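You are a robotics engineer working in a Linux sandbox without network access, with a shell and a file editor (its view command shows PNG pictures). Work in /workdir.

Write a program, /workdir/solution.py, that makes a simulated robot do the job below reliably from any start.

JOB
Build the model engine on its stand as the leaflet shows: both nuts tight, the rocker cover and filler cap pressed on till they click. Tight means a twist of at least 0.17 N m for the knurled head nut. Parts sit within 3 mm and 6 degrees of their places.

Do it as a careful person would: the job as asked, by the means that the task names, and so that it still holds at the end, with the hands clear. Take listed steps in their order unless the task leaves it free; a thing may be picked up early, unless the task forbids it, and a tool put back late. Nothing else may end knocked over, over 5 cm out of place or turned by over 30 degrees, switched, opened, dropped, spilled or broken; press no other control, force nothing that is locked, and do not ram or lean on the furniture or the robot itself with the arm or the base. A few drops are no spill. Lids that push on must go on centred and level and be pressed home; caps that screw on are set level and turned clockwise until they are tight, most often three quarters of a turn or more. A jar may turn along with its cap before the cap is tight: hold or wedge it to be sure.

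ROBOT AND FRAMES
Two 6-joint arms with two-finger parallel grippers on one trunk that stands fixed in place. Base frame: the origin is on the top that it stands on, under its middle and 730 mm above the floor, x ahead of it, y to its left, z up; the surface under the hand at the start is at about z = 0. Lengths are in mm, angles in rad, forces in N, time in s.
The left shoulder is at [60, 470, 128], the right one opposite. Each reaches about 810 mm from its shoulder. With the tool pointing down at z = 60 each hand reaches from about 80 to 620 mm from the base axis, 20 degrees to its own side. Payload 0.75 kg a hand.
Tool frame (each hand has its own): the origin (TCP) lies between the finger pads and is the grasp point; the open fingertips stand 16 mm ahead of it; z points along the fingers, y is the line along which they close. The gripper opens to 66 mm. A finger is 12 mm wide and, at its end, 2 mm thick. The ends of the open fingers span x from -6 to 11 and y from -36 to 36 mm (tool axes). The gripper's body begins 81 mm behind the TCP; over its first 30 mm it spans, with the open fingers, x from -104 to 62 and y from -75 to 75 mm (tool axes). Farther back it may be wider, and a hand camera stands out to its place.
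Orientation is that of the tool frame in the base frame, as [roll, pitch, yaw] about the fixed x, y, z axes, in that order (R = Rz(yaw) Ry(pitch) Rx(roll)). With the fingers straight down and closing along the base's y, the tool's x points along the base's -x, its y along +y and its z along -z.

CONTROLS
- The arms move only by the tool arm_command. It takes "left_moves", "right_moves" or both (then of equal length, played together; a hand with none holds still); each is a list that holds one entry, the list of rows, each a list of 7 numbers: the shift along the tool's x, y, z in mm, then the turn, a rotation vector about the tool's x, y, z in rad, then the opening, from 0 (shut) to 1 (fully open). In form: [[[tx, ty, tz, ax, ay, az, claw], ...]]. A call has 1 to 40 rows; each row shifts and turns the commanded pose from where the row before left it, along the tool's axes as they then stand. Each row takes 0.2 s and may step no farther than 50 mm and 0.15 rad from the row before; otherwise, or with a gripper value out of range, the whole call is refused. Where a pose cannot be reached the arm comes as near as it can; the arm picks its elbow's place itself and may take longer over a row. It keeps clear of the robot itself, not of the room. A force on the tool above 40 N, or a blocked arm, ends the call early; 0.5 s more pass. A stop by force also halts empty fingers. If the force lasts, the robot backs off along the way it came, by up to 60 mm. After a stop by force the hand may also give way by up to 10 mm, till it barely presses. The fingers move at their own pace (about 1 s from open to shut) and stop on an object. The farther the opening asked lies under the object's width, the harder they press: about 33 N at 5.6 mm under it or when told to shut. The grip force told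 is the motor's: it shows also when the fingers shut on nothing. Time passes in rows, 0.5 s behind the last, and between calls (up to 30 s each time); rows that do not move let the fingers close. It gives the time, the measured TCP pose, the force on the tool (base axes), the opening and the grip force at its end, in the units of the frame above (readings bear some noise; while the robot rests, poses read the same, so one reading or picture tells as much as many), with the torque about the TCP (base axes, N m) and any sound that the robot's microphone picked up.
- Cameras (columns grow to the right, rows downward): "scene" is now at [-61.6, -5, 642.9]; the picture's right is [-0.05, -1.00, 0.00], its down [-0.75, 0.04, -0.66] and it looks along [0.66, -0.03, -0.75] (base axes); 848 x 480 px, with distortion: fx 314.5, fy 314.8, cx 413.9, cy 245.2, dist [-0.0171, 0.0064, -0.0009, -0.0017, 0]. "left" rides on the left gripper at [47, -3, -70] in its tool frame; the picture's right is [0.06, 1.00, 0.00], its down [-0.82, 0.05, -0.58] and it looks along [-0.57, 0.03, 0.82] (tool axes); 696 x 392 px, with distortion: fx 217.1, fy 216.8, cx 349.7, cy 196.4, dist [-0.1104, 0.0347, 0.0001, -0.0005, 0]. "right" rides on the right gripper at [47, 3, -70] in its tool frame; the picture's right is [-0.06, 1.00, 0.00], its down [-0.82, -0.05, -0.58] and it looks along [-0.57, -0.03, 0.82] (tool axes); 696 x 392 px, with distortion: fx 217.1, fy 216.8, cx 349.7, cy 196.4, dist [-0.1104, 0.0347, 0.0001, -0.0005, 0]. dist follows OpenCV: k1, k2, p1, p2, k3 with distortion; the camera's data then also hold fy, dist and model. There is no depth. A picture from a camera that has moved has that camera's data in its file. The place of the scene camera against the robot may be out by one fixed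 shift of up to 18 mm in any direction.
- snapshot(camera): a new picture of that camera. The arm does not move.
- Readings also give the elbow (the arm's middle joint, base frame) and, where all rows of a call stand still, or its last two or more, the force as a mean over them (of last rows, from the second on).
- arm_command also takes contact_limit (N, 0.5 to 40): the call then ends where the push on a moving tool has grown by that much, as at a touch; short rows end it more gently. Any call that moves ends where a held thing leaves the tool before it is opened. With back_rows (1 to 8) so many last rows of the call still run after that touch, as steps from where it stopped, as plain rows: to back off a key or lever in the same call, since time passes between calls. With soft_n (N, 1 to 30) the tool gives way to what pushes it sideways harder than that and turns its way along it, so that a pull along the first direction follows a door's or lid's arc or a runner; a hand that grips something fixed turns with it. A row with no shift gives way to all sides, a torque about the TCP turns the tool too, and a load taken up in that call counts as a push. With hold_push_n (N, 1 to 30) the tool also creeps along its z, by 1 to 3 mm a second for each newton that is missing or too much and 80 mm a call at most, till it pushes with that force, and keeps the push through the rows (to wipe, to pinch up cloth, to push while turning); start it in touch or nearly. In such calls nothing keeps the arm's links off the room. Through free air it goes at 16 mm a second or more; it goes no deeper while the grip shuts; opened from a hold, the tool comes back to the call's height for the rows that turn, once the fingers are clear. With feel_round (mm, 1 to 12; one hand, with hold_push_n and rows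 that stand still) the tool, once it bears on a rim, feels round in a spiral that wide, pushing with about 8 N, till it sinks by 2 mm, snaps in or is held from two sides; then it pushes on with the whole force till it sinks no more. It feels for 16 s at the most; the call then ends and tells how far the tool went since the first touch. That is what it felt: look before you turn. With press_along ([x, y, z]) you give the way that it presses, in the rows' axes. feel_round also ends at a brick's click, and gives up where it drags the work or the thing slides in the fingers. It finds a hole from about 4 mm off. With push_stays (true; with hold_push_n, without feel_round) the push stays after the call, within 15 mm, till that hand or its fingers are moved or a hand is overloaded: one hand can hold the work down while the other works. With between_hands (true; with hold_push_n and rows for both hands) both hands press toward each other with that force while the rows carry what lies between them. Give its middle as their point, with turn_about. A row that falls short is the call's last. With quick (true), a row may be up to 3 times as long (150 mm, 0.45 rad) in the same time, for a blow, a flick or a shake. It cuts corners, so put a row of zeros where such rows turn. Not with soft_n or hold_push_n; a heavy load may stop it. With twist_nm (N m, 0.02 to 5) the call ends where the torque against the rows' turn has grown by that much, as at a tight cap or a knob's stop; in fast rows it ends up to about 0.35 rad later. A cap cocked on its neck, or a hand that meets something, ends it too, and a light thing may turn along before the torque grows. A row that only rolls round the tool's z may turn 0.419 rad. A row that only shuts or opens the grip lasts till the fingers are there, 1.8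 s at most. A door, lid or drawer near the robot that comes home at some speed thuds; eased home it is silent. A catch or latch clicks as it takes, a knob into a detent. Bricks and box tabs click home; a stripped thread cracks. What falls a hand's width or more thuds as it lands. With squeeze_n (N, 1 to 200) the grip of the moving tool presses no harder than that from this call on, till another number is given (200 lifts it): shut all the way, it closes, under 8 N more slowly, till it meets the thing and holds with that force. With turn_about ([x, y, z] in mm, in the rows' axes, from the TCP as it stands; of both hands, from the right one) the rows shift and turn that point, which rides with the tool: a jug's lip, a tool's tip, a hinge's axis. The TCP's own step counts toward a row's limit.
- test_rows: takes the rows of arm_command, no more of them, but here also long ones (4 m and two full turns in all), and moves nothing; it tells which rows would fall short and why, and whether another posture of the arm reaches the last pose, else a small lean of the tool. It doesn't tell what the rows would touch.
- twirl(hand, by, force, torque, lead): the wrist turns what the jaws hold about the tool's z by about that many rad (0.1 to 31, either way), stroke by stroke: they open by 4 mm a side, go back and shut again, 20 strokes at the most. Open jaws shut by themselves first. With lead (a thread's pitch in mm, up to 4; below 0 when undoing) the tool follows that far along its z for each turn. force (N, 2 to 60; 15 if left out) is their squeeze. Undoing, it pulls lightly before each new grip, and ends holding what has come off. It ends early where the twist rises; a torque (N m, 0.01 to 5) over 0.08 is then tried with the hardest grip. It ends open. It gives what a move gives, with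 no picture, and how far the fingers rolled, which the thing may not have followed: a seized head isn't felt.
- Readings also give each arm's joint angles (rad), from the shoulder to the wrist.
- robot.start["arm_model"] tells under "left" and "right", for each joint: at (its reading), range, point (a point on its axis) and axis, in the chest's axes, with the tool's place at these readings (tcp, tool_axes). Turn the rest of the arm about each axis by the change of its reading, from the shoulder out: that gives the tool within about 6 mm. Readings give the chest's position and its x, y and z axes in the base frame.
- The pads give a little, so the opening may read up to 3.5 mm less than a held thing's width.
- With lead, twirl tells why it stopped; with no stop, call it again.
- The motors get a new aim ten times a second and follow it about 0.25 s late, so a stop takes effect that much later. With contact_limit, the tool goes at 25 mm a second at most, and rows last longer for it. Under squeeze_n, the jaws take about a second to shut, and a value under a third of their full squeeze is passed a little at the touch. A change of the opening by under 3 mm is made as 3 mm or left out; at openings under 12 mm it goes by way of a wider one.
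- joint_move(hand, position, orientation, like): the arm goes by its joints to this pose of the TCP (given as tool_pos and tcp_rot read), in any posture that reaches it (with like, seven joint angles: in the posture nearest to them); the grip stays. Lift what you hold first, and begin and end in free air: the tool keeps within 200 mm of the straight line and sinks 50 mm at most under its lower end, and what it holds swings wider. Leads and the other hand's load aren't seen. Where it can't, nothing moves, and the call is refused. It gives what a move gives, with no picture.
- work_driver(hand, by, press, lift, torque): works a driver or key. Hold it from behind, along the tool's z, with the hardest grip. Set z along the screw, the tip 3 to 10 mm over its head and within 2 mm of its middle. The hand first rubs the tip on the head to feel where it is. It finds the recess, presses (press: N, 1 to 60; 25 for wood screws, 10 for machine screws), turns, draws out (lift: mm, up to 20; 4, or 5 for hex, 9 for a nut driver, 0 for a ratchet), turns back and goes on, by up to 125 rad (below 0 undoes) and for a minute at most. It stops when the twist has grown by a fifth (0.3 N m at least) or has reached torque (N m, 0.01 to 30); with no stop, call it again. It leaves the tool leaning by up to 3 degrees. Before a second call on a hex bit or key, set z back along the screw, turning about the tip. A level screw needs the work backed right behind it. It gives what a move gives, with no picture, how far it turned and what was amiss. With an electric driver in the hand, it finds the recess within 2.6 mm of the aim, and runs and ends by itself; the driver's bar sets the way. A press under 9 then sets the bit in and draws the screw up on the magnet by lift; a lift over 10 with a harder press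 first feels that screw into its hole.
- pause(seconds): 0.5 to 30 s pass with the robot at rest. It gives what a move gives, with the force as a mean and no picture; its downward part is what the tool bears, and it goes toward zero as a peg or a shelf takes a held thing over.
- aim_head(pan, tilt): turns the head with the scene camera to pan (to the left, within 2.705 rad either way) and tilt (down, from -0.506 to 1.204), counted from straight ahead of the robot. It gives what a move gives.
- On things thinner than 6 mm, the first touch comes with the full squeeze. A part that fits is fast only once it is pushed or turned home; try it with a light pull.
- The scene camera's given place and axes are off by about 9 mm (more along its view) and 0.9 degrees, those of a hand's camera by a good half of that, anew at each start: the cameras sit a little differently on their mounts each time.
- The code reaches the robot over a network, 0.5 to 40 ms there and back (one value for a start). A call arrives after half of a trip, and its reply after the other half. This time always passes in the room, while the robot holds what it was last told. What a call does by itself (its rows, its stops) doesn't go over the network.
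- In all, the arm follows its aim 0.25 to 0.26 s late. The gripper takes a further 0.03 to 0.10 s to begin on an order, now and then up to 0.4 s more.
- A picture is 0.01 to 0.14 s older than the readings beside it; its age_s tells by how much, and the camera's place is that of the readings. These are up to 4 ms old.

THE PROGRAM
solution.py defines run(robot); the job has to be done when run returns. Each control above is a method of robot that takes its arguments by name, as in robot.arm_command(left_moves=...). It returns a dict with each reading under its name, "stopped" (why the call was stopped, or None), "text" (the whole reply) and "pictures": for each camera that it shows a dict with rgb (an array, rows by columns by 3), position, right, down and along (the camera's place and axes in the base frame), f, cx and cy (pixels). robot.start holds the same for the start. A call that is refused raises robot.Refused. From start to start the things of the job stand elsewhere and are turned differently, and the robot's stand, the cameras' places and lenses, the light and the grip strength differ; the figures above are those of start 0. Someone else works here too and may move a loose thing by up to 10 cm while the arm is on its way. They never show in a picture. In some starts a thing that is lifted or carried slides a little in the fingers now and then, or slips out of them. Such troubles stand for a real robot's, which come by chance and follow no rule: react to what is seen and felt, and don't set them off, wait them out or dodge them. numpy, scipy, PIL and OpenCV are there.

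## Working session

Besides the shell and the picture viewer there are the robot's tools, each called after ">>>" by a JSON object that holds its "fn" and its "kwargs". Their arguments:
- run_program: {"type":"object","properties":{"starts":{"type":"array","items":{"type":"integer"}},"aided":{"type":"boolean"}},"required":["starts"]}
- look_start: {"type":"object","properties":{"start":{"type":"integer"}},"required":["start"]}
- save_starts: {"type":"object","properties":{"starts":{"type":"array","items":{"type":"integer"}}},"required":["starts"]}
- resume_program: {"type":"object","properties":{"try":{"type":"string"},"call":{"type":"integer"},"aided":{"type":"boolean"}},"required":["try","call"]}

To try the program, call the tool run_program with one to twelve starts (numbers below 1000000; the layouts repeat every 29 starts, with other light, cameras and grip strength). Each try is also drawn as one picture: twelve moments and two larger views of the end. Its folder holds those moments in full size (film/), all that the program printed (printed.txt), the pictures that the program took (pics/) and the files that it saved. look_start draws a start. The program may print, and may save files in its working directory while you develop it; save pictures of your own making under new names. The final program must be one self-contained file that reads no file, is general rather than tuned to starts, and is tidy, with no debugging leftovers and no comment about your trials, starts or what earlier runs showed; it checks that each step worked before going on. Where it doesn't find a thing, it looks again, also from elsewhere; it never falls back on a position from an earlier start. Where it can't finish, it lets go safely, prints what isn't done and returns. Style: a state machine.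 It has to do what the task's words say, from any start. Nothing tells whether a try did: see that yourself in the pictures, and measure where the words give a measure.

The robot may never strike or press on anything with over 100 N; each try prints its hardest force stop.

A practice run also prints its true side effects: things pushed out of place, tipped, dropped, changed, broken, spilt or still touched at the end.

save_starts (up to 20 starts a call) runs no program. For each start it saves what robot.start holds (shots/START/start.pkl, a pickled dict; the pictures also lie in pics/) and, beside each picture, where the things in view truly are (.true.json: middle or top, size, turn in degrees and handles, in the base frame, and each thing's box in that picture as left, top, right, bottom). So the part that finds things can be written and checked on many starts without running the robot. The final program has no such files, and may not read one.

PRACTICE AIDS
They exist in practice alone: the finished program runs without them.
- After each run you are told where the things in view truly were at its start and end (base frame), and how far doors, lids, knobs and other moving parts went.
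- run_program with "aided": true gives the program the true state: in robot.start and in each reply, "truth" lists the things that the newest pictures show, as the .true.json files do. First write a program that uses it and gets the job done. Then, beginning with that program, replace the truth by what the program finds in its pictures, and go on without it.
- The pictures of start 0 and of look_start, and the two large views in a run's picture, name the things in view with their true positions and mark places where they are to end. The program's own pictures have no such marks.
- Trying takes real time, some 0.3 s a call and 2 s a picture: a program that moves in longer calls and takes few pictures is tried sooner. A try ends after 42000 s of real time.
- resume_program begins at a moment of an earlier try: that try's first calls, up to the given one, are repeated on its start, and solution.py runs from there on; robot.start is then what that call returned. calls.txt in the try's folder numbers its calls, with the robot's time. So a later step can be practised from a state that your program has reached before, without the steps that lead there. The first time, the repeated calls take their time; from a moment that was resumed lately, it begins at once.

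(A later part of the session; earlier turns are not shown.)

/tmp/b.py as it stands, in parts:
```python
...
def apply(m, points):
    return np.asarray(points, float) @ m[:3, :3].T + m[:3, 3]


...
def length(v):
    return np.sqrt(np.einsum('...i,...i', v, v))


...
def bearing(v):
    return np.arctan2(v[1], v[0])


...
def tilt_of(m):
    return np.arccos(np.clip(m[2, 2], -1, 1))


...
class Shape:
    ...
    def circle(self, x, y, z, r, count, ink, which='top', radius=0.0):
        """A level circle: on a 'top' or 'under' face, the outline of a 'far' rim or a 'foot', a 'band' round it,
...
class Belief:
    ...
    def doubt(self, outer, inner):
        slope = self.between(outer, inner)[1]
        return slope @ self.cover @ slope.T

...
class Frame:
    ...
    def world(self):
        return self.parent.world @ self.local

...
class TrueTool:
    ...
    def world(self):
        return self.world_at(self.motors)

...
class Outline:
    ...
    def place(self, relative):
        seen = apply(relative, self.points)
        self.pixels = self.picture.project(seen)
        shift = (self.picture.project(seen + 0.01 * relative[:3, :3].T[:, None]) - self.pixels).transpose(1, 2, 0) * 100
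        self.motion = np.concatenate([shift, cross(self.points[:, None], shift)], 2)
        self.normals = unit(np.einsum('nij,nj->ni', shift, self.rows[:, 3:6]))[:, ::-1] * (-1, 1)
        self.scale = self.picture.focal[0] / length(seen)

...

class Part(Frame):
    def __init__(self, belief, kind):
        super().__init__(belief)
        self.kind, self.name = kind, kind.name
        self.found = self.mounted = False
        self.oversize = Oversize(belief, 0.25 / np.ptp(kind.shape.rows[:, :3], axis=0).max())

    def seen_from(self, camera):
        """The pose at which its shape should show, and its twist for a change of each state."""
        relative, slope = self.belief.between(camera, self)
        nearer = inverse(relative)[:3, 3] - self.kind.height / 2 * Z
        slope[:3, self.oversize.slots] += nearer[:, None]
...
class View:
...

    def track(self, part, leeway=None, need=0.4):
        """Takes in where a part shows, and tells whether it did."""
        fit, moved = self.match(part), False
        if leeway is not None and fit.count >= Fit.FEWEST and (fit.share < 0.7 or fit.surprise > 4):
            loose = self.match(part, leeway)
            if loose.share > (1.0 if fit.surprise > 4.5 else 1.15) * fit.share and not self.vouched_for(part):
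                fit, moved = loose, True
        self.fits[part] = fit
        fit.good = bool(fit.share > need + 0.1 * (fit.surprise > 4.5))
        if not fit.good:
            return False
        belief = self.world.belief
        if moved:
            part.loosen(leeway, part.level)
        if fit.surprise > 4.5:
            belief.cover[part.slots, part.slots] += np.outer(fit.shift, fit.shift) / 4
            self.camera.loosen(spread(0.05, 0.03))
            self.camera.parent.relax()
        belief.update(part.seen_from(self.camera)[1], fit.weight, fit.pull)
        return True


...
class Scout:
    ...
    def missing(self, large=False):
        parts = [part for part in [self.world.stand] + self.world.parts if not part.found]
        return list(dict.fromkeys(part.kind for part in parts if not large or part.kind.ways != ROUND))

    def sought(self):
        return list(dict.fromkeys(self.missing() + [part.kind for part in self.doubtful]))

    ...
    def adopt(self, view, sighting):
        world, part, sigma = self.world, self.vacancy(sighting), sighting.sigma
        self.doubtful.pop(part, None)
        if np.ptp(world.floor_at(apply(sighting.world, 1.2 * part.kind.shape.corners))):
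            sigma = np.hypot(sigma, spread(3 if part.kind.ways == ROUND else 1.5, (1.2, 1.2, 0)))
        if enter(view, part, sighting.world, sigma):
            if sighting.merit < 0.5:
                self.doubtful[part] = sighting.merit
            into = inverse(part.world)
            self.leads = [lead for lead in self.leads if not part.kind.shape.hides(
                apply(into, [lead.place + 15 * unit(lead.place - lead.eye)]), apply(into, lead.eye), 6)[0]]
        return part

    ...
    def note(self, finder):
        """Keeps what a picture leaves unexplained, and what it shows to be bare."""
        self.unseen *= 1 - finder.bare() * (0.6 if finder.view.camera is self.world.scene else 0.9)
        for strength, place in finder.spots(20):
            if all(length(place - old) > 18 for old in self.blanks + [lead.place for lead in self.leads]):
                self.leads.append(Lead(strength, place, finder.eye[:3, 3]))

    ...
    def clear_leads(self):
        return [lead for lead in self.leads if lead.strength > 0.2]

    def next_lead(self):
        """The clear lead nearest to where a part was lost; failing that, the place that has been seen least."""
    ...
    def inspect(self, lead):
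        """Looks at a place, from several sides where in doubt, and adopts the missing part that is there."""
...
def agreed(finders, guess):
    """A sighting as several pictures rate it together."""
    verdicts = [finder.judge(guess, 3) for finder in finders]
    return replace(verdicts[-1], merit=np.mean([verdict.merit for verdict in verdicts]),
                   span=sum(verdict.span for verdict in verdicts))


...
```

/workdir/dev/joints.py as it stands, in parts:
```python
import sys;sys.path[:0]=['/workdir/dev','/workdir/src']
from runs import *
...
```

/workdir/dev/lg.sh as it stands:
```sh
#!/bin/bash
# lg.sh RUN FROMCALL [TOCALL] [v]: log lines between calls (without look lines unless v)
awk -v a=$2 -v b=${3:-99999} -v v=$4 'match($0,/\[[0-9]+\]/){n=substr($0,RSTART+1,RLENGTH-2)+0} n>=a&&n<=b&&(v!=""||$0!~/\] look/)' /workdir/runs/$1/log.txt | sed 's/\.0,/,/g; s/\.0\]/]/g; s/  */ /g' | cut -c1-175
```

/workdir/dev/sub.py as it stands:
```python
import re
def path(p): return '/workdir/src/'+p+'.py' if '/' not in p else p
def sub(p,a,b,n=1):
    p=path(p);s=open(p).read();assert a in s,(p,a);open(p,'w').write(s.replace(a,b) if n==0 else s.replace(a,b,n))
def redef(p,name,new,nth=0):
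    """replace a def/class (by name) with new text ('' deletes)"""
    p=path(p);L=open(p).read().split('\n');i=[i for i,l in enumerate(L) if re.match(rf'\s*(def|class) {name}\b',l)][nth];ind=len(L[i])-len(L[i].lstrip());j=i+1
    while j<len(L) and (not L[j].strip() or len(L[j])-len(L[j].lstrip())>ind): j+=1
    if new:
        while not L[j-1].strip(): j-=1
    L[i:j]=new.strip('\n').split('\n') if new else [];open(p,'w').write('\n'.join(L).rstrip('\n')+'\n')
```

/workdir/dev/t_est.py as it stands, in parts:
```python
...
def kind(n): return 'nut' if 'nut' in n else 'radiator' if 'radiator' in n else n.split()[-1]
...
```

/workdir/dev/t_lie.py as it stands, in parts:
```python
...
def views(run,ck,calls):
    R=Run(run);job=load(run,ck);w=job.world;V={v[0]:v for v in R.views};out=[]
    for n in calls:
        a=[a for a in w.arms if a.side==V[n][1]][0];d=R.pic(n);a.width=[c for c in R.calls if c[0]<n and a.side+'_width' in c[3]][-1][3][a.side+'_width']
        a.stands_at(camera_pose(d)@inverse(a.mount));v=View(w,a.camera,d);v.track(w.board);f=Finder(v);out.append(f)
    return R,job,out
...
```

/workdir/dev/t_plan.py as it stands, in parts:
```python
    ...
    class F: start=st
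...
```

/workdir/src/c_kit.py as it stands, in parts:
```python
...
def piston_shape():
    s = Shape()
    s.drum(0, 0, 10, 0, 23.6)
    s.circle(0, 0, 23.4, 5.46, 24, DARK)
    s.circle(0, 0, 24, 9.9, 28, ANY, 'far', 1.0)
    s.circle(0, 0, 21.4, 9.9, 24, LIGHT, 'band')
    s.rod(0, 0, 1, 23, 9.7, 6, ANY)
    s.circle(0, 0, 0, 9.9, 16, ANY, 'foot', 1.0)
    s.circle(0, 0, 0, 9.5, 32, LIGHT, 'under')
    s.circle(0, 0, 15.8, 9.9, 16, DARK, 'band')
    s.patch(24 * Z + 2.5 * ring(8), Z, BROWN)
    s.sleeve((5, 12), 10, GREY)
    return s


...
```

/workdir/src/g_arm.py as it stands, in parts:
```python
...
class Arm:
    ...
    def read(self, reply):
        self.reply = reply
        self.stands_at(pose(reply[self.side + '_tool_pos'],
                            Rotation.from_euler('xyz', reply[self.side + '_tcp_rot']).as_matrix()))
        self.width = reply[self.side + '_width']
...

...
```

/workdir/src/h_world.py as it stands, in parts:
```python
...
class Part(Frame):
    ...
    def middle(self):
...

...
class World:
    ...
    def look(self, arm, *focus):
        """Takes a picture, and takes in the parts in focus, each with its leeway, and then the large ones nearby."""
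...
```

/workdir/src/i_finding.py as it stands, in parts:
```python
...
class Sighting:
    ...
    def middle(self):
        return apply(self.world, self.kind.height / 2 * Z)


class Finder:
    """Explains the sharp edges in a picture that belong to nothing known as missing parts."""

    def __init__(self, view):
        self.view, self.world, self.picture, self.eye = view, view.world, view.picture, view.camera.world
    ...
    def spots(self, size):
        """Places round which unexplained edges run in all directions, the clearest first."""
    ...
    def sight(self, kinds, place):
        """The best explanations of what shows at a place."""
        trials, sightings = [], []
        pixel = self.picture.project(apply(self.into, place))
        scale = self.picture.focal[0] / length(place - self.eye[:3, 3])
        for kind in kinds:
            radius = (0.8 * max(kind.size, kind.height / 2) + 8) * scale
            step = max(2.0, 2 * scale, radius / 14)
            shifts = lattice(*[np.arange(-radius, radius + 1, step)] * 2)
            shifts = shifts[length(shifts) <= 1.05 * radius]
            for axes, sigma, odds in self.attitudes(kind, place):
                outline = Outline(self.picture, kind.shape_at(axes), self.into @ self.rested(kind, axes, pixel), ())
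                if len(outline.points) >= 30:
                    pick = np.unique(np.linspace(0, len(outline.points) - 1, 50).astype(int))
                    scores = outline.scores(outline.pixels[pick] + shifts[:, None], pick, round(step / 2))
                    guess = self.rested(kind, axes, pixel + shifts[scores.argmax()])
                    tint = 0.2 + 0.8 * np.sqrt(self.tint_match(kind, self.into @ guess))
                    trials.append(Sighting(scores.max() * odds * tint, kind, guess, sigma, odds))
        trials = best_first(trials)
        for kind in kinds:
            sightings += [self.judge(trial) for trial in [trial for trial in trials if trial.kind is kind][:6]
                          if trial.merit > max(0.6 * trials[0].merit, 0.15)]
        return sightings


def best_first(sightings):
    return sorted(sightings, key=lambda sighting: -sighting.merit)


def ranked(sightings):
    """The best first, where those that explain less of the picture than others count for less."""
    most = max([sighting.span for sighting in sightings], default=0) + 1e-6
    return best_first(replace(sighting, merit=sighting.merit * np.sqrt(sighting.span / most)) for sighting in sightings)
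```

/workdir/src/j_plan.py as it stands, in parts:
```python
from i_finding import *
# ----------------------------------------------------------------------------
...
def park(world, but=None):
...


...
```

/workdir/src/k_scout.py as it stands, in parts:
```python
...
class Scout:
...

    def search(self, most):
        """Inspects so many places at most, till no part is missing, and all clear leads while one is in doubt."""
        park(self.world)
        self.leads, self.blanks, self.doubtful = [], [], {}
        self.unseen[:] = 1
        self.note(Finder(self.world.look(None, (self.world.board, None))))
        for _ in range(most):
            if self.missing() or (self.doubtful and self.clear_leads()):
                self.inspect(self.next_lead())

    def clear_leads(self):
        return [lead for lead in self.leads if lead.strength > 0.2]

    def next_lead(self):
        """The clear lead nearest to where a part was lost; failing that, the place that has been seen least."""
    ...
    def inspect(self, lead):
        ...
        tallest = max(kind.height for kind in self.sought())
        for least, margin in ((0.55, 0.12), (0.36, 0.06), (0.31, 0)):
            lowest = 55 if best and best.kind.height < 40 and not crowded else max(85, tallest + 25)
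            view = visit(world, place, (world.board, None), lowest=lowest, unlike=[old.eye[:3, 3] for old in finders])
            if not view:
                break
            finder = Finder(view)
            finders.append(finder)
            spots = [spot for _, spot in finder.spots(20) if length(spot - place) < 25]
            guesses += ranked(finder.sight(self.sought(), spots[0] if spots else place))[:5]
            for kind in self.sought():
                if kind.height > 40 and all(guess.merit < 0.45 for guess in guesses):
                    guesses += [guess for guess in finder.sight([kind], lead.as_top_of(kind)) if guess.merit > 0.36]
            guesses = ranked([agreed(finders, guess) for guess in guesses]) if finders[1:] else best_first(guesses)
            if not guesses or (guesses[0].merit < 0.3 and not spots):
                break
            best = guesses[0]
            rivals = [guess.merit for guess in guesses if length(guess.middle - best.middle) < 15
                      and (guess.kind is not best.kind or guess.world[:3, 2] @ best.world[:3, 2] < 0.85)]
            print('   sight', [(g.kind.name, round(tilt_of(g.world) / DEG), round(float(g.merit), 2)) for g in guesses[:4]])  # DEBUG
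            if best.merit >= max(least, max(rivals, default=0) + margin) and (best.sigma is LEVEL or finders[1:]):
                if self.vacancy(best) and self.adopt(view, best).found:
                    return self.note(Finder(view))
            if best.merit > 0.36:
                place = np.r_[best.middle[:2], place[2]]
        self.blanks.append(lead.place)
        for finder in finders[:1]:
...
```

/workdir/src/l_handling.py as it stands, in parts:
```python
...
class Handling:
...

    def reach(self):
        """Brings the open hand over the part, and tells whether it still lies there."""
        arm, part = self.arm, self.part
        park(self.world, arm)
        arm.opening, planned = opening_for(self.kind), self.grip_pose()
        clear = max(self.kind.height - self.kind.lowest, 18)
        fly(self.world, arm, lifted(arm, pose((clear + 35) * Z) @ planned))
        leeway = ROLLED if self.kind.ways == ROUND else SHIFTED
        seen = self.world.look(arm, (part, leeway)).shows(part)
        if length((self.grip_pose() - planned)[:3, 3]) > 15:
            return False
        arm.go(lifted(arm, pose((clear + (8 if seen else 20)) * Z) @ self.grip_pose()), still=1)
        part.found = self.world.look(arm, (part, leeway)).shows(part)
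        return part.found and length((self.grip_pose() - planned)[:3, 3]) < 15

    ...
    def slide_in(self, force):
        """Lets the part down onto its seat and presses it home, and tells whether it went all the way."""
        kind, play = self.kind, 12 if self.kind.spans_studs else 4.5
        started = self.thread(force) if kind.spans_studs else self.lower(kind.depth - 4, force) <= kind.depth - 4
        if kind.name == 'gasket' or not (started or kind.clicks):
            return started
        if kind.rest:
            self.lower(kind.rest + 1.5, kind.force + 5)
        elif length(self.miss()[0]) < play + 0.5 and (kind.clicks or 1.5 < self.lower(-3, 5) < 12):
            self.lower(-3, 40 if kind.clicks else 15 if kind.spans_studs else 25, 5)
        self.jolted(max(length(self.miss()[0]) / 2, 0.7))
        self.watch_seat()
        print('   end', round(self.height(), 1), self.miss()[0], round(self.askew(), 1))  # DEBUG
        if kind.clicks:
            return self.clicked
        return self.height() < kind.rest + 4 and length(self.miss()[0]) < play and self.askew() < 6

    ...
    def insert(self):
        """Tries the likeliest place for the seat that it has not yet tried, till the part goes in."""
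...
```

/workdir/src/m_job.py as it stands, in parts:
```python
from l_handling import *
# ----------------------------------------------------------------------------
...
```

View /workdir/pics/a.png

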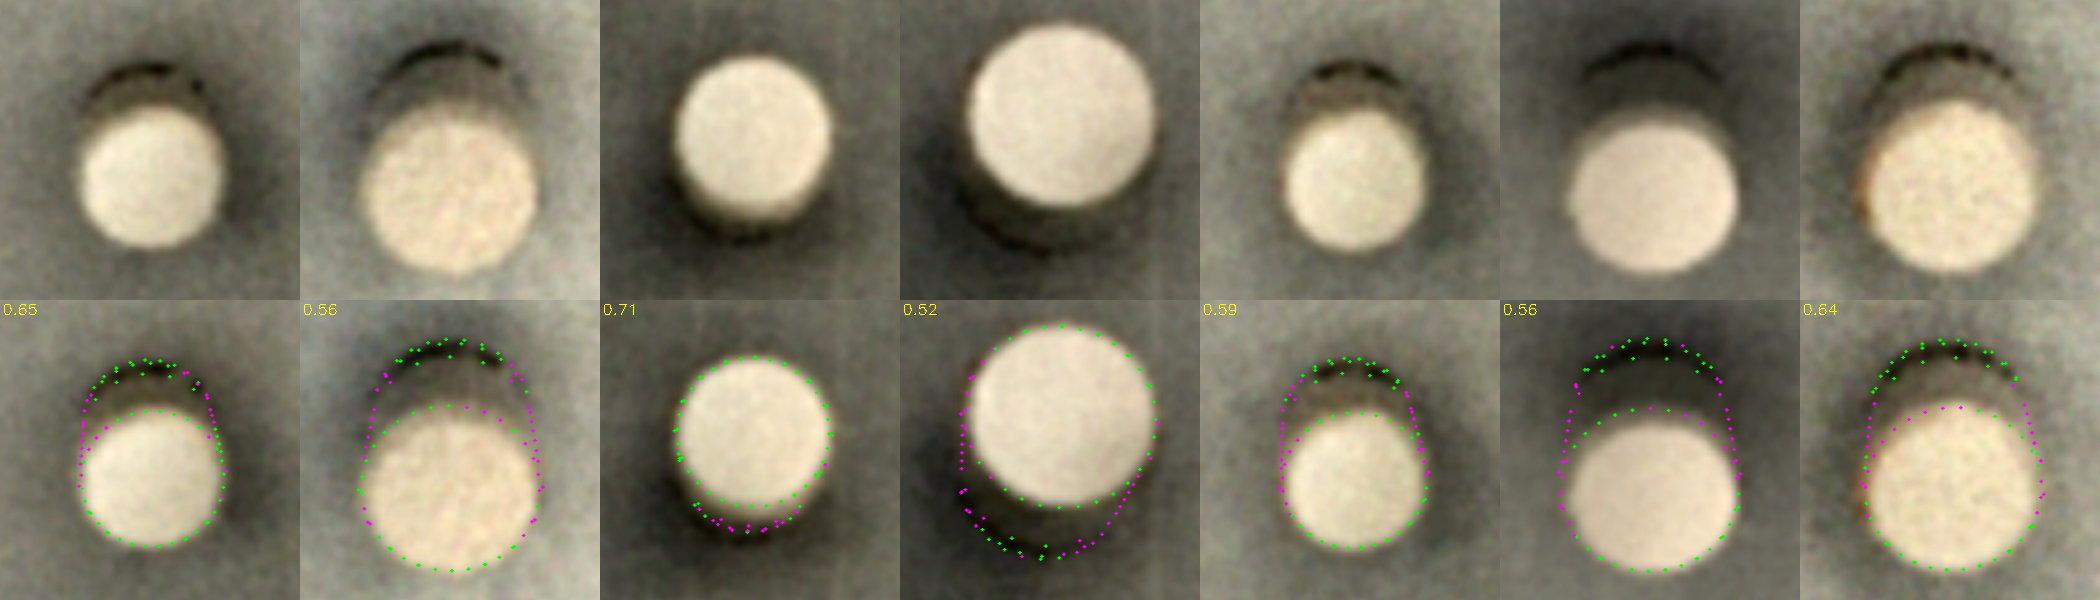

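```bash
cd /workdir; cat > /tmp/e.py <<'E'
import sys; sys.path.insert(0,'/workdir/dev')
from sub import *
sub('c_kit',"s.circle(0, 0, 0, 9.5, 32, LIGHT, 'under')","s.circle(0, 0, 0, 9.1, 32, LIGHT, 'under')")
sub('i_finding','''        return sightings


def best_first''','''        return sightings

    def sight_near(self, kinds, place):
        """The best explanations first, sought once more round the best one where that lies off the place."""
        sightings = self.sight(kinds, place)
        if sightings and length(((middle := ranked(sightings)[0].middle) - place)[:2]) > 7:
            sightings += self.sight(kinds, middle)
        return ranked(sightings)


def best_first''')
sub('k_scout','''if length(spot - place) < 25]
            guesses += ranked(finder.sight(self.sought(), spots[0] if spots else place))[:5]''','''if length(spot - place) < 35]
            spot = next((spot for spot in spots if length(spot - place) < 25), spots[0] if spots else place)
            guesses += distinct(finder.sight_near(self.sought(), spot))[:5]''')
sub('k_scout','''            rivals = [guess.merit for guess in guesses if length(guess.middle - best.middle) < 15
                      and (guess.kind is not best.kind or guess.world[:3, 2] @ best.world[:3, 2] < 0.85)]''','''            rivals = [guess.merit for guess in guesses
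                      if length(guess.middle - best.middle) < 15 and not guess.rests_like(best)]''')
sub('i_finding','''        return apply(self.world, self.kind.height / 2 * Z)


class Finder''','''        return apply(self.world, self.kind.height / 2 * Z)

    def rests_like(self, other):
        return self.kind is other.kind and self.world[:3, 2] @ other.world[:3, 2] >= 0.85


class Finder''')
s=open('/workdir/src/i_finding.py').read()
s+='''

def distinct(sightings):
    """Leaves out those that say the same as an earlier one."""
    return [sighting for i, sighting in enumerate(sightings) if not any(
        sighting.rests_like(other) and length(sighting.middle - other.middle) < 2 for other in sightings[:i])]
'''
open('/workdir/src/i_finding.py','w').write(s)
sub('l_handling',"kind, play = self.kind, 12 if self.kind.spans_studs else 4.5","kind, play = self.kind, 12 if self.kind.spans_studs else max(4.5, self.kind.height / 13)")
E
python3 /tmp/e.py; dev/lg.sh 037_start122 27 129 v | cut -c1-150 | head -150
```

```text
 [27] look r stand:352,0.66,0.9
== [27] t=58 real=59 SEARCH radiator 
 [29] look s board:279,0.89,0.7 stand:341,0.80,0.4 diator:136,0.63,0.8 block:292,0.88,0.7 gasket:224,0.89,0.2 head:302,0.85,0.4 cover:120,0.71,0.7
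 inspect [297.8 354.4 14. ]
 [31] look l board:91,0.89,1.0 diator:133,0.70,3.3 gasket:92,0.84,2.4
 sight [('piston', 90, 0.77), ('piston', 90, 0.76), ('piston', 90, 0.75), ('piston', 90, 0.34)]
 [33] look l board:46,0.86,0.5 gasket:23,0.89,0.7
 sight [('piston', 90, 0.39), ('piston', 90, 0.39), ('piston', 90, 0.39), ('piston', 90, 0.19)]
 ADOPT piston 0.39 False me [297.1 363.9 10. ] z10.0 y70.1 T90.0 | true [351, 389, 10] [-3, 24] y-9.0 T90
 [35] look l board:39,0.95,0.7 diator:26,0.35,0.5!
 inspect [238.2 220.3 14. ]
 [37] look l board:114,0.57,0.8 gasket:162,0.81,0.2
 sight [('oil filter', 0, 0.71), ('oil filter', 180, 0.36)]
 ADOPT oil filter 0.71 True me [228.8 215.4 26.1] z9.1 y7.4 T0.0 | true [228, 214, 26] [9, 43] y6.0 T0
 inspect [234.5 154.2 14. ]
 [39] look l board:102,0.56,0.3 diator:35,0.44,1.3! gasket:23,0.94,1.3
 sight [('piston', 0, 0.72), ('piston', 180, 0.33)]
 ADOPT piston 0.72 True me [227.4 148. 20.9] z8.9 y1.9 T0.0 | true [226, 147, 21] [9, 33] y66.0 T0
 inspect [332.7 82.5 14. ]
 [41] look l board:81,0.47,0.4 stand:241,0.75,0.8 block:69,0.88,0.9 gasket:165,0.90,0.9
 sight [('piston', 0, 0.74), ('piston', 180, 0.3)]
 ADOPT piston 0.74 True me [322.7 78. 20.9] z8.9 y-0.1 T0.0 | true [321, 77, 21] [9, 33] y-141.0 T0
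 inspect [ 275.7 -233.6 14. ]
 [44] look r board:93,0.57,0.7 stand:196,0.67,1.0 head:47,0.75,0.7 cover:62,0.89,1.6
 sight [('nut', 0, 0.71), ('nut', 90, 0.44), ('nut', 90, 0.43), ('nut', 90, 0.41)]
 ADOPT nut 0.71 True me [ 273.4 -230. 16. ] z9.0 y-0.0 T0.0 | true [270, -232, 16] [9, 23] y149.0 T0
 inspect [ 357.9 -295.4 14. ]
 [46] look r board:79,0.52,0.5 stand:57,0.76,0.9 head:295,0.61,0.7 cover:69,0.93,2.3
 sight [('air cleaner', 0, 0.69), ('piston', 90, 0.17), ('piston', 90, 0.15), ('piston', 90, 0.11)]
 ADOPT air cleaner 0.69 True me [ 356.6 -306.5 18. ] z9.0 y0.0 T0.0 | true [353, -308, 18] [9, 27] y86.0 T0
 inspect [ 246. -335.7 14. ]
 [48] look r board:81,0.55,0.5 cover:71,0.86,0.9
 inspect [ 248.7 -283.6 14. ]
 [50] look r board:86,0.55,0.6 cover:120,0.92,0.8
 sight [('exhaust stack', 0, 0.42), ('exhaust stack', 0, 0.42), ('exhaust stack', 180, 0.14), ('piston', 180, 0.1)]
 [52] look r board:66,0.88,0.8 stand:34,0.89,1.0 cover:84,0.91,2.0
 sight [('exhaust stack', 0, 0.51), ('exhaust stack', 0, 0.51), ('exhaust stack', 0, 0.5), ('exhaust stack', 180, 0.09)]
 ADOPT exhaust stack 0.51 True me [ 224.5 -311.2 39.1] z9.1 y-0.0 T0.0 | true [222, -313, 39] [9, 69] y44.0 T0
 inspect [ 258.2 -393.7 14. ]
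 [54] look r board:121,0.85,0.6 cover:99,0.86,0.8
 sight [('filler cap', 0, 0.86), ('filler cap', 90, 0.41), ('filler cap', 90, 0.4), ('filler cap', 90, 0.39)]
 ADOPT filler cap 0.86 True me [ 255.5 -394.3 15.9] z8.9 y0.1 T0.0 | true [252, -396, 16] [9, 23] y131.0 T0
 inspect [ 426.3 -415.2 14. ]
 [56] look r board:45,0.92,0.4 head:71,0.48,1.3!
 sight [('nut', 23, 0.7), ('nut', 21, 0.69), ('nut', 20, 0.67), ('nut', 0, 0.61)]
 [58] look r board:47,0.92,0.9 cover:91,0.90,1.2
 sight [('nut', 0, 0.76), ('nut', 0, 0.75), ('nut', 2, 0.72), ('nut', 7, 0.71)]
 ADOPT nut 0.76 True me [ 421.5 -407.7 16. ] z9.0 y-0.1 T0.0 | true [418, -409, 16] [9, 23] y-89.0 T0
 inspect [527.2 323.1 14. ]
 [61] look l board:20,0.94,0.3 diator:76,0.67,1.7 block:88,0.92,1.3
 sight [('piston', 90, 0.25), ('piston', 90, 0.23), ('piston', 90, 0.19), ('piston', 90, 0.18)]
 [63] look l board:106,0.88,0.9 diator:132,0.72,1.4 block:83,0.76,0.7 gasket:146,0.87,0.4
 sight [('piston', 90, 0.2), ('piston', 90, 0.2), ('piston', 180, 0.18), ('piston', 90, 0.16)]
 [65] look l board:37,0.94,0.6 diator:60,0.63,0.7
 sight [('piston', 90, 0.42), ('piston', 90, 0.42), ('piston', 90, 0.42), ('piston', 90, 0.11)]
 ADOPT piston 0.42 True me [545.7 322.4 11.1] z11.3 y-3.5 T90.9 | true [552, 320, 10] [-4, 24] y-92.0 T90
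 inspect [533.1 223.3 13.9]
 [67] look l board:28,0.85,0.2 diator:15,0.83,1.1 block:168,0.87,1.0 gasket:20,0.95,0.5
 inspect [484.1 -80.8 14. ]
 [70] look r board:49,0.94,0.6 stand:201,0.80,0.8 head:50,0.71,0.5
 inspect [ 506.6 -308.9 14. ]
 [72] look r board:39,0.97,0.3 head:257,0.79,1.2
 inspect [192.7 332.2 13.9]
 [75] look l board:105,0.48,0.2
 sight [('piston', 90, 0.19), ('piston', 90, 0.18), ('piston', 90, 0.17), ('piston', 90, 0.17)]
 [77] look l board:35,0.92,0.8
 sight [('piston', 90, 0.18), ('piston', 90, 0.18), ('piston', 90, 0.14), ('piston', 90, 0.14)]
 [79] look l board:20,0.87,0.4
 sight [('piston', 90, 0.15), ('piston', 90, 0.15), ('piston', 90, 0.15), ('piston', 90, 0.15)]
 inspect [ 401. -419.1 14. ]
 [82] look r board:46,0.94,0.4 cover:64,0.85,0.8
 sight [('piston', 0, 0.35), ('piston', 90, 0.14), ('piston', 90, 0.12), ('piston', 90, 0.12)]
 [84] look r board:111,0.86,0.9 head:136,0.65,0.6 cover:106,0.87,0.6
 inspect [ 285.1 -413.6 14. ]
 [86] look r board:98,0.92,0.4 cover:120,0.88,0.4
 inspect [521.3 157.2 13.9]
 [89] look l board:121,0.88,0.5 block:174,0.86,0.9 gasket:109,0.85,0.6
 inspect [ 522.6 -280.9 14. ]
 [92] look r board:35,0.98,0.2 stand:42,0.74,1.0 head:251,0.83,0.8
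 sight [('piston', 90, 0.22), ('piston', 90, 0.18), ('piston', 180, 0.17), ('piston', 90, 0.17)]
 [94] look r board:73,0.93,0.8 head:262,0.76,0.6
 sight [('piston', 90, 0.23), ('piston', 90, 0.21), ('piston', 90, 0.17), ('piston', 90, 0.16)]
 [96] look r board:49,0.95,0.9 head:214,0.72,1.0
 sight [('piston', 90, 0.2), ('piston', 90, 0.17), ('piston', 90, 0.16), ('piston', 0, 0.16)]
 inspect [ 536.5 -268.7 14. ]
 [98] look r board:41,0.87,0.3 stand:35,0.67,0.6 head:227,0.88,0.5
 sight [('piston', 90, 0.25), ('piston', 180, 0.17), ('piston', 90, 0.17), ('piston', 90, 0.15)]
 [100] look r board:72,0.94,0.9 head:205,0.77,1.3
 sight [('piston', 0, 0.19), ('piston', 90, 0.18), ('piston', 90, 0.17), ('piston', 90, 0.15)]
 [102] look r board:158,0.83,0.8 head:218,0.76,0.4
 sight [('piston', 90, 0.2), ('piston', 90, 0.19), ('piston', 0, 0.16), ('piston', 180, 0.16)]
 inspect [600.5 441.6 13.9]
 [105] look l 
 inspect [483.5 75.2 13.9]
 [107] look l board:30,0.65,0.8 stand:92,0.70,2.1 block:184,0.84,2.1
 inspect [179.5 88.1 13.9]
 [110] look l board:127,0.73,0.7 gasket:67,0.83,1.8
 inspect [ 210.3 -413.8 14. ]
 [113] look r board:85,0.75,0.9 cover:120,0.86,0.5
 sight [('piston', 90, 0.28), ('piston', 90, 0.27), ('piston', 180, 0.22), ('piston', 90, 0.22)]
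 [119] look r board:40,0.97,0.9 cover:109,0.84,0.4
 sight [('piston', 90, 0.16), ('piston', 90, 0.15), ('piston', 90, 0.13), ('piston', 90, 0.13)]
 [124] look r board:134,0.82,1.3 cover:120,0.80,1.0
 sight [('piston', 90, 0.18), ('piston', 90, 0.17), ('piston', 90, 0.17), ('piston', 90, 0.17)]
 inspect [348.8 382.8 14. ]
 [127] look l board:51,0.95,0.5 diator:132,0.69,1.2
 sight [('piston', 90, 0.77), ('piston', 90, 0.76), ('piston', 90, 0.4), ('piston', 90, 0.39)]
 [129] look l board:60,0.89,0.4 diator:46,0.54,1.0
 sight [('piston', 90, 0.73), ('piston', 90, 0.73), ('piston', 90, 0.73), ('piston', 90, 0.73)]
 ADOPT piston 0.73 True me [351.3 391.5 10.4] z10.5 y-99.1 T90.4 | true [351, 389, 10] [-3, 24] y-9.0 T90
== [129] t=285 real=270 CHOOSE radiator 
== [129] t=285 real=275 PICK radiator me [335.8 -76. 38.9] z8.9 y-160.9 T0.1 | true [334, -77, 70] [9, 130] y-161.0 T0
 move stand right cost 4.3 mounts False lean [10, 10] goal [307.2 -42.3 8.9] T0
```

```bash
cd /workdir; cat > /tmp/e.py <<'E'
import sys; sys.path.insert(0,'/workdir/dev')
from sub import *
redef('k_scout','search','''
    def search(self, most):
        """Inspects so many places at most, till no part is missing, and all clear leads while one is in doubt."""
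        self.leads, self.blanks, self.doubtful, overviews = [], [], {}, 0
        self.unseen[:] = 1
        for _ in range(most):
            if not self.missing() and not (self.doubtful and self.clear_leads()):
                break
            if len(self.blanks) >= 5 * overviews:
                park(self.world)
                self.note(Finder(self.world.look(None, (self.world.board, None))))
                overviews += 1
            self.inspect(self.next_lead())
''')
sub('l_handling','''    def reach(self):
        """Brings the open hand over the part, and tells whether it still lies there."""''','''    def reach(self, need):
        """Brings the open hand over the part, and tells whether it still shows there as clearly as it has to."""''')
E
python3 /tmp/e.py; grep -n "\.look(" src/*.py | wc -l
cat > dev/t_insp.py <<'E'
# t_insp.py RUN CK x y calls... : replay the judging of an inspection
from t_lie import *
run,ck,x,y,*calls=sys.argv[1:];R,job,F=views(run,int(ck),list(map(int,calls)));place=np.array([float(x),float(y),14]);G=[];S=job.scout
kinds=[k for k in KINDS if k.name=='piston'] if len(S.sought())>3 else S.sought()
for i,f in enumerate(F):
    t0=time.time();spots=[s for _,s in f.spots(20) if length(s-place)<35];spot=next((s for s in spots if length(s-place)<25),spots[0] if spots else place)
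    G+=distinct(f.sight_near(kinds,spot))[:5];G=ranked([agreed(F[:i+1],g) for g in G]) if i else best_first(G)
    print(spot,[(g.kind.name,round(tilt_of(g.world)/DEG),round(bearing(g.world[:3,2])/DEG),g.middle.round(),round(float(g.merit),2)) for g in G[:4]],round(time.time()-t0,1))
E
OMP_NUM_THREADS=1 python3 dev/t_insp.py 037_start122 27 527.2 323.1 61 63 65
```

```text
15
[512.1 328.9  14. ] [('piston', 90, -89, array([509., 323.,  19.]), 0.25), ('piston', 90, 90, array([509., 323.,  19.]), 0.23), ('piston', 90, 0, array([512., 325.,  19.]), 0.22), ('piston', 90, 179, array([505., 325.,  19.]), 0.19)] 0.1
[551.8 323.7  14. ] [('piston', 90, -1, array([553., 322.,  10.]), 0.56), ('piston', 90, 179, array([553., 322.,  10.]), 0.15), ('piston', 90, 1, array([515., 327.,  19.]), 0.14), ('piston', 90, 102, array([547., 327.,  10.]), 0.11)] 0.2
[554.1 321.5  14. ] [('piston', 90, -3, array([553., 323.,  10.]), 0.62), ('piston', 90, -3, array([553., 323.,  10.]), 0.62), ('piston', 90, 176, array([545., 323.,  10.]), 0.34), ('piston', 180, 0, array([550., 318.,  12.]), 0.2)] 0.3
```

```bash
cd /workdir; cat > /tmp/e.py <<'E'
import sys; sys.path.insert(0,'/workdir/dev')
from sub import *
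sub('l_handling','''    def reach(self, need):
        """Brings the open hand over the part, and tells whether it still shows there as clearly as it has to."""''','''    def reach(self):
        """Brings the open hand over the part, and tells whether it still lies there."""''')
sub('h_world','''class Part(Frame):
    def __init__''','''class Part(Frame):
    need = 0.4  # the share of its edges that has to agree with a picture

    def __init__''')
sub('h_world',"def track(self, part, leeway=None, need=0.4):","def track(self, part, leeway=None, need=0.0):")
sub('h_world',"fit.share > need + 0.1 *","fit.share > max(need, part.need) + 0.1 *")
sub('k_scout','''        self.doubtful.pop(part, None)
''','''        self.doubtful.pop(part, None)
        overlooked = length(sighting.middle - part.middle) < 5 and sighting.world[:3, 2] @ part.world[:3, 2] > 0.85
        part.need = max(part.need - 0.07, 0.26) if overlooked else Part.need
''')
E
python3 /tmp/e.py; OMP_NUM_THREADS=1 python3 dev/t_plan.py 26; python3 dev/build.py final /tmp/b.py; cat solution.py
```

```text
26
lines 2768 unused [] long []
import sys; sys.path[:0]=['/workdir/dev']
import harness,x_job
x_job.STOP[0]=lambda job,name: job.setbacks>=3
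def run(robot): harness.main(robot,x_job.body)
```

>>> {"fn": "run_program", "kwargs": {"starts": [117,122], "aided": true}}

```text
start 117: the program ran to its end; ended at 1072 s after 959 calls; force stops 0; side effects: none; picture: runs/038_start117/film.png
truly, at the start (base frame, mm): engine display stand middle [362.0, -39.0, 70.0], turned -90.0 degrees; model engine block middle [477.0, 165.0, 30.0], turned -90.0 degrees; model piston middle [537.0, 209.0, 12.0], turned 149.0 degrees; model piston middle [245.0, 355.0, 10.0], turned 3.0 degrees; model piston middle [462.0, 353.0, 10.0], turned 179.0 degrees; model piston middle [206.0, 103.0, 21.0], turned -42.0 degrees; model head gasket middle [392.0, 165.0, 19.0], turned -90.0 degrees; model cylinder head middle [461.0, -252.0, 28.0], turned -90.0 degrees; model air cleaner middle [353.0, -255.0, 18.0], turned 146.0 degrees; model exhaust stack middle [335.0, -387.0, 39.0], turned -18.0 degrees; model radiator core middle [452.0, 283.0, 54.0], turned -90.0 degrees; model oil filter middle [288.0, 197.0, 26.0], turned 82.0 degrees; knurled head nut middle [242.0, -359.0, 16.0], turned 175.0 degrees; knurled head nut middle [380.0, -359.0, 16.0], turned -161.0 degrees; model rocker cover middle [234.0, -62.0, 21.0], turned -122.0 degrees; model filler cap middle [500.0, -445.0, 7.0], turned -148.0 degrees
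truly, at the end (base frame, mm): engine display stand middle [365.0, -38.0, 70.0], turned -88.0 degrees; model engine block middle [365.0, -46.0, 74.0], turned 92.0 degrees; model head gasket middle [365.0, -46.0, 96.0], turned -88.0 degrees; model cylinder head middle [368.0, -46.0, 116.0], turned -88.0 degrees; model air cleaner middle [409.0, -44.0, 134.0], turned 134.0 degrees; model exhaust stack middle [328.0, -76.0, 143.0], turned 31.0 degrees; model radiator core middle [361.0, 51.0, 70.0], turned -88.0 degrees; model oil filter middle [321.0, 4.0, 42.0], turned -50.0 degrees; knurled head nut middle [363.0, 10.0, 124.0], turned -163.0 degrees; knurled head nut middle [367.0, -102.0, 124.0], turned -123.0 degrees; model rocker cover middle [365.0, -46.0, 129.0], turned -88.0 degrees; model filler cap middle [365.0, -46.0, 141.0], turned -25.0 degrees; silicone tub middle [647.0, 443.0, 50.0], turned -76.0 degrees; yellow resin bottle middle [677.0, -477.0, 63.0], turned -98.0 degrees; teal resin bottle middle [647.0, -572.0, 63.0], turned -118.0 degrees; engine project board middle [362.0, -47.0, 12.0], turned -90.0 degrees
LEFT []

start 122: the program ran to its end; ended at 1262 s after 1232 calls; force stops 0; side effects: none; picture: runs/038_start122/film.png
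truly, at the start (base frame, mm): engine display stand middle [334.0, -77.0, 70.0], turned -161.0 degrees; model engine block middle [477.0, 165.0, 30.0], turned -90.0 degrees; model piston middle [299.0, 362.0, 10.0], turned -180.0 degrees; model piston middle [552.0, 320.0, 10.0], turned -92.0 degrees; model piston middle [226.0, 147.0, 21.0], turned 66.0 degrees; model piston middle [321.0, 77.0, 21.0], turned -141.0 degrees; model head gasket middle [392.0, 165.0, 19.0], turned -90.0 degrees; model cylinder head middle [461.0, -252.0, 28.0], turned -90.0 degrees; model air cleaner middle [353.0, -308.0, 18.0], turned 86.0 degrees; model exhaust stack middle [222.0, -313.0, 39.0], turned 44.0 degrees; model radiator core middle [452.0, 283.0, 54.0], turned -90.0 degrees; model oil filter middle [228.0, 214.0, 26.0], turned 6.0 degrees; knurled head nut middle [270.0, -232.0, 16.0], turned 149.0 degrees; knurled head nut middle [418.0, -409.0, 16.0], turned -89.0 degrees; model rocker cover middle [308.0, -404.0, 21.0], turned -69.0 degrees; model filler cap middle [252.0, -396.0, 16.0], turned 131.0 degrees
truly, at the end (base frame, mm): engine display stand middle [309.0, -49.0, 70.0], turned 178.0 degrees; model engine block middle [301.0, -48.0, 74.0], turned -3.0 degrees; model piston middle [288.0, -48.0, 75.0], turned -78.0 degrees; model piston middle [263.0, -46.0, 82.0], turned 85.0 degrees; model piston middle [338.0, -50.0, 83.0], turned 108.0 degrees; model piston middle [313.0, -49.0, 75.0], turned -111.0 degrees; model head gasket middle [301.0, -48.0, 96.0], turned 177.0 degrees; model cylinder head middle [301.0, -52.0, 116.0], turned 177.0 degrees; model air cleaner middle [299.0, -92.0, 134.0], turned 160.0 degrees; model exhaust stack middle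 [275.0, -9.0, 143.0], turned 73.0 degrees; model radiator core middle [398.0, -52.0, 70.0], turned -3.0 degrees; model oil filter middle [355.0, -9.0, 42.0], turned -10.0 degrees; knurled head nut middle [357.0, -51.0, 124.0], turned 141.0 degrees; knurled head nut middle [245.0, -46.0, 124.0], turned -43.0 degrees; model rocker cover middle [301.0, -48.0, 129.0], turned -3.0 degrees; model filler cap middle [301.0, -48.0, 141.0], turned -172.0 degrees
LEFT []
```

```bash
cd /workdir; for d in runs/038_*; do dev/brief.sh $(basename $d); done
```

```text
++++++ SEARCH[27,t55]i+i+i+i+i+i+i+ii+i+i+
[59] adiator l0.6 [0,0] aaa end 0.1 [0.6 -0.3] 0.0 |0.76
[95]  filter l1.9 [20,20] a end 0.5 [1.1 -0.3] 0.1 |0.95
[121] block l2.2 [20,20] aaa t3.4/0.6 t-2.7/0.5 t-8.5/0.2 end 0.8 [0.4 -0.7] 0.6 |0.9
[224] piston l1.2 [9,10] aaaa end 15.1 [-0.2 0.1] 0.1 |0.96
[267] piston l1.8 [20,20]  SEARCH[271,t295]i+
[275] piston l2.3 [30,30] a end 16.3 [0.3 -1.2] 0.1 |0.95
[370] piston l5.3 [40,52]  SET_DOWN[382,t361]
[390] piston r0.5 [0,0] a end 14.6 [-0.2 0.3] 0.0 |0.95
[469] piston l4.8 [38,52]  SET_DOWN[481,t429]
[490] piston r0.7 [0,1] aaaa end 15.8 [0.4 -0.3] 0.0 |0.98
[526] gasket l1.7 [20,20] a t4.7/0.5 t-1.8/0.5 t-10.0/1.4 t-15.3/3.1 |0.9[0.1 0.1 1.9 0. 0.2 -0.2]
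[567] head r0.9 [0,0] aaa t3.9/0.2 t-1.2/0.2 t-7.4/0.1 end 0.8 [0. -0.2] 0.0 |0.71
[624] nut r1.2 [10,10] aaa end 7.0 [0.1 0.4] 0.0.,,,.,.,.,,.,.,,., STOP[706] the torque grew by th,, T0.04,0.1,0.26,0.28] |0.8
[725] nut r0.9 [0,0] aa end 7.7 [0. 0. 0.] 0.1.,,.,,.,.,.,.,.,.,,.,.,, STOP[823] the torque grew by th,, T0.07,0.22,0.24,0.26] |0.78
[840] r cover r1.5 [10,10] aa SNAP end 0.8 [-0.1 0.1] 0.7 |0.85
[868] ler cap r0.8 [0,0] aaaaa SNAP end 0.2 [-0.4 0.] 0.2 |0.9
[905] t stack r0.5 [0,0] a end 1.5 [1.1 1.3] 0.2 |0.75
[931] cleaner r1.0 [10,10] a end 0.6 [0.5 0.4] 0.2 |0.53 FINISH[958,t1068]
The engine is built.
END 959 1071.9 2957 49
++++++ SEARCH[27,t56]i+i+i+i+i+i+ii+i+i+ii+i+
[67] adiator r4.3 [10,10]  DRAG[77,t158]
[84] adiator l2.9 [40,40] aaa end 0.0 [4.2 -0.5 0.1] 1.1 |0.89
[115]  filter l1.8 [10,10] aa end 0.5 [0.9 -0.5] 0.2 |0.72
[150] block l2.3 [30,30] aaa t12.1/0.0 RIM1.6 aaaa t12.0/0.8 RIM1.5 aa t12.5/0.7 RIM2.0 aaa t11.4/0.4 RIM0.9 aa t4.8/0.6 t1.9/1.1 t-2.8/1.4 t-4.9/1.8 t-8.5/2.4 end 1.1 [0.7 -0.6] 0.2 |0.91
[327] piston l1.8 [20,20] aa end 17.0 [0.1 -0.2] 0.0 |0.93
[363] piston l1.1 [10,10] aaa end 15.4 [-0.1 -0.4] 0.0 |0.95
[432] piston l4.2 [43,45]  SET_DOWN[443,t496]
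[457] piston l1.0 [10,10] aa end 16.4 [0.1 -0.2] 0.0 |0.93
[579] piston l8.4 [23,22]  SET_DOWN[590,t561]
[623] piston l4.4 [45,45]  SET_DOWN[634,t587]
[651] piston l1.3 [10,10] aaa end 15.4 [-0.2 -0.1] 0.1 |0.96
[693] gasket l1.8 [20,20] aaa t5.4/3.9 RIM-5.2 aa t5.4/0.4 t-0.1/0.3 t-3.9/1.1 t-8.8/2.2 t-13.0/3.0 |0.88[-0.3 0.2 1.8 0.1 -0.1 -0. ]
[769] head r0.9 [0,0] aaaa t5.1/0.3 t0.8/0.6 t-2.8/0.1 t-6.1/0.1 end 2.2 [0.7 0.7] 0.2 |0.83
[822] nut r0.7 [0,0] aa RIM1.4 aaa end 6.5 [-0.1 0.3] 0.0.,,.,,.,.,,.,,.,., STOP[916] the torque grew by th, T0.18,0.23,0.24,0.27] |0.64
[957] nut r0.7 [0,0] aaaa end 7.8 [0.4 -0.2] 0.0.,.,,.,,.,.,.,.,,, STOP[1037] the torque grew by th,,, T0.1,-0.11,0.27,0.31] |0.88[0. -0. -0.7 1.7 1.2 0. ]
[1067] r cover r0.9 [1,0] aaa SNAP end 0.7 [-0.2 0.] 0.1 |0.85
[1114] ler cap r0.5 [0,1] aaa SNAP end 0.1 [-0.1 -0.5] 0.4 |0.86
[1159] t stack r0.5 [0,0] aaa end -1.8 [1.8 3.3] 1.1 |0.59
[1200] cleaner r0.5 [0,1] aaaa end 0.1 [0.6 0.2] 0.4 |0.62 FINISH[1231,t1259]
The engine is built.
END 1232 1262.3 3602 65
```

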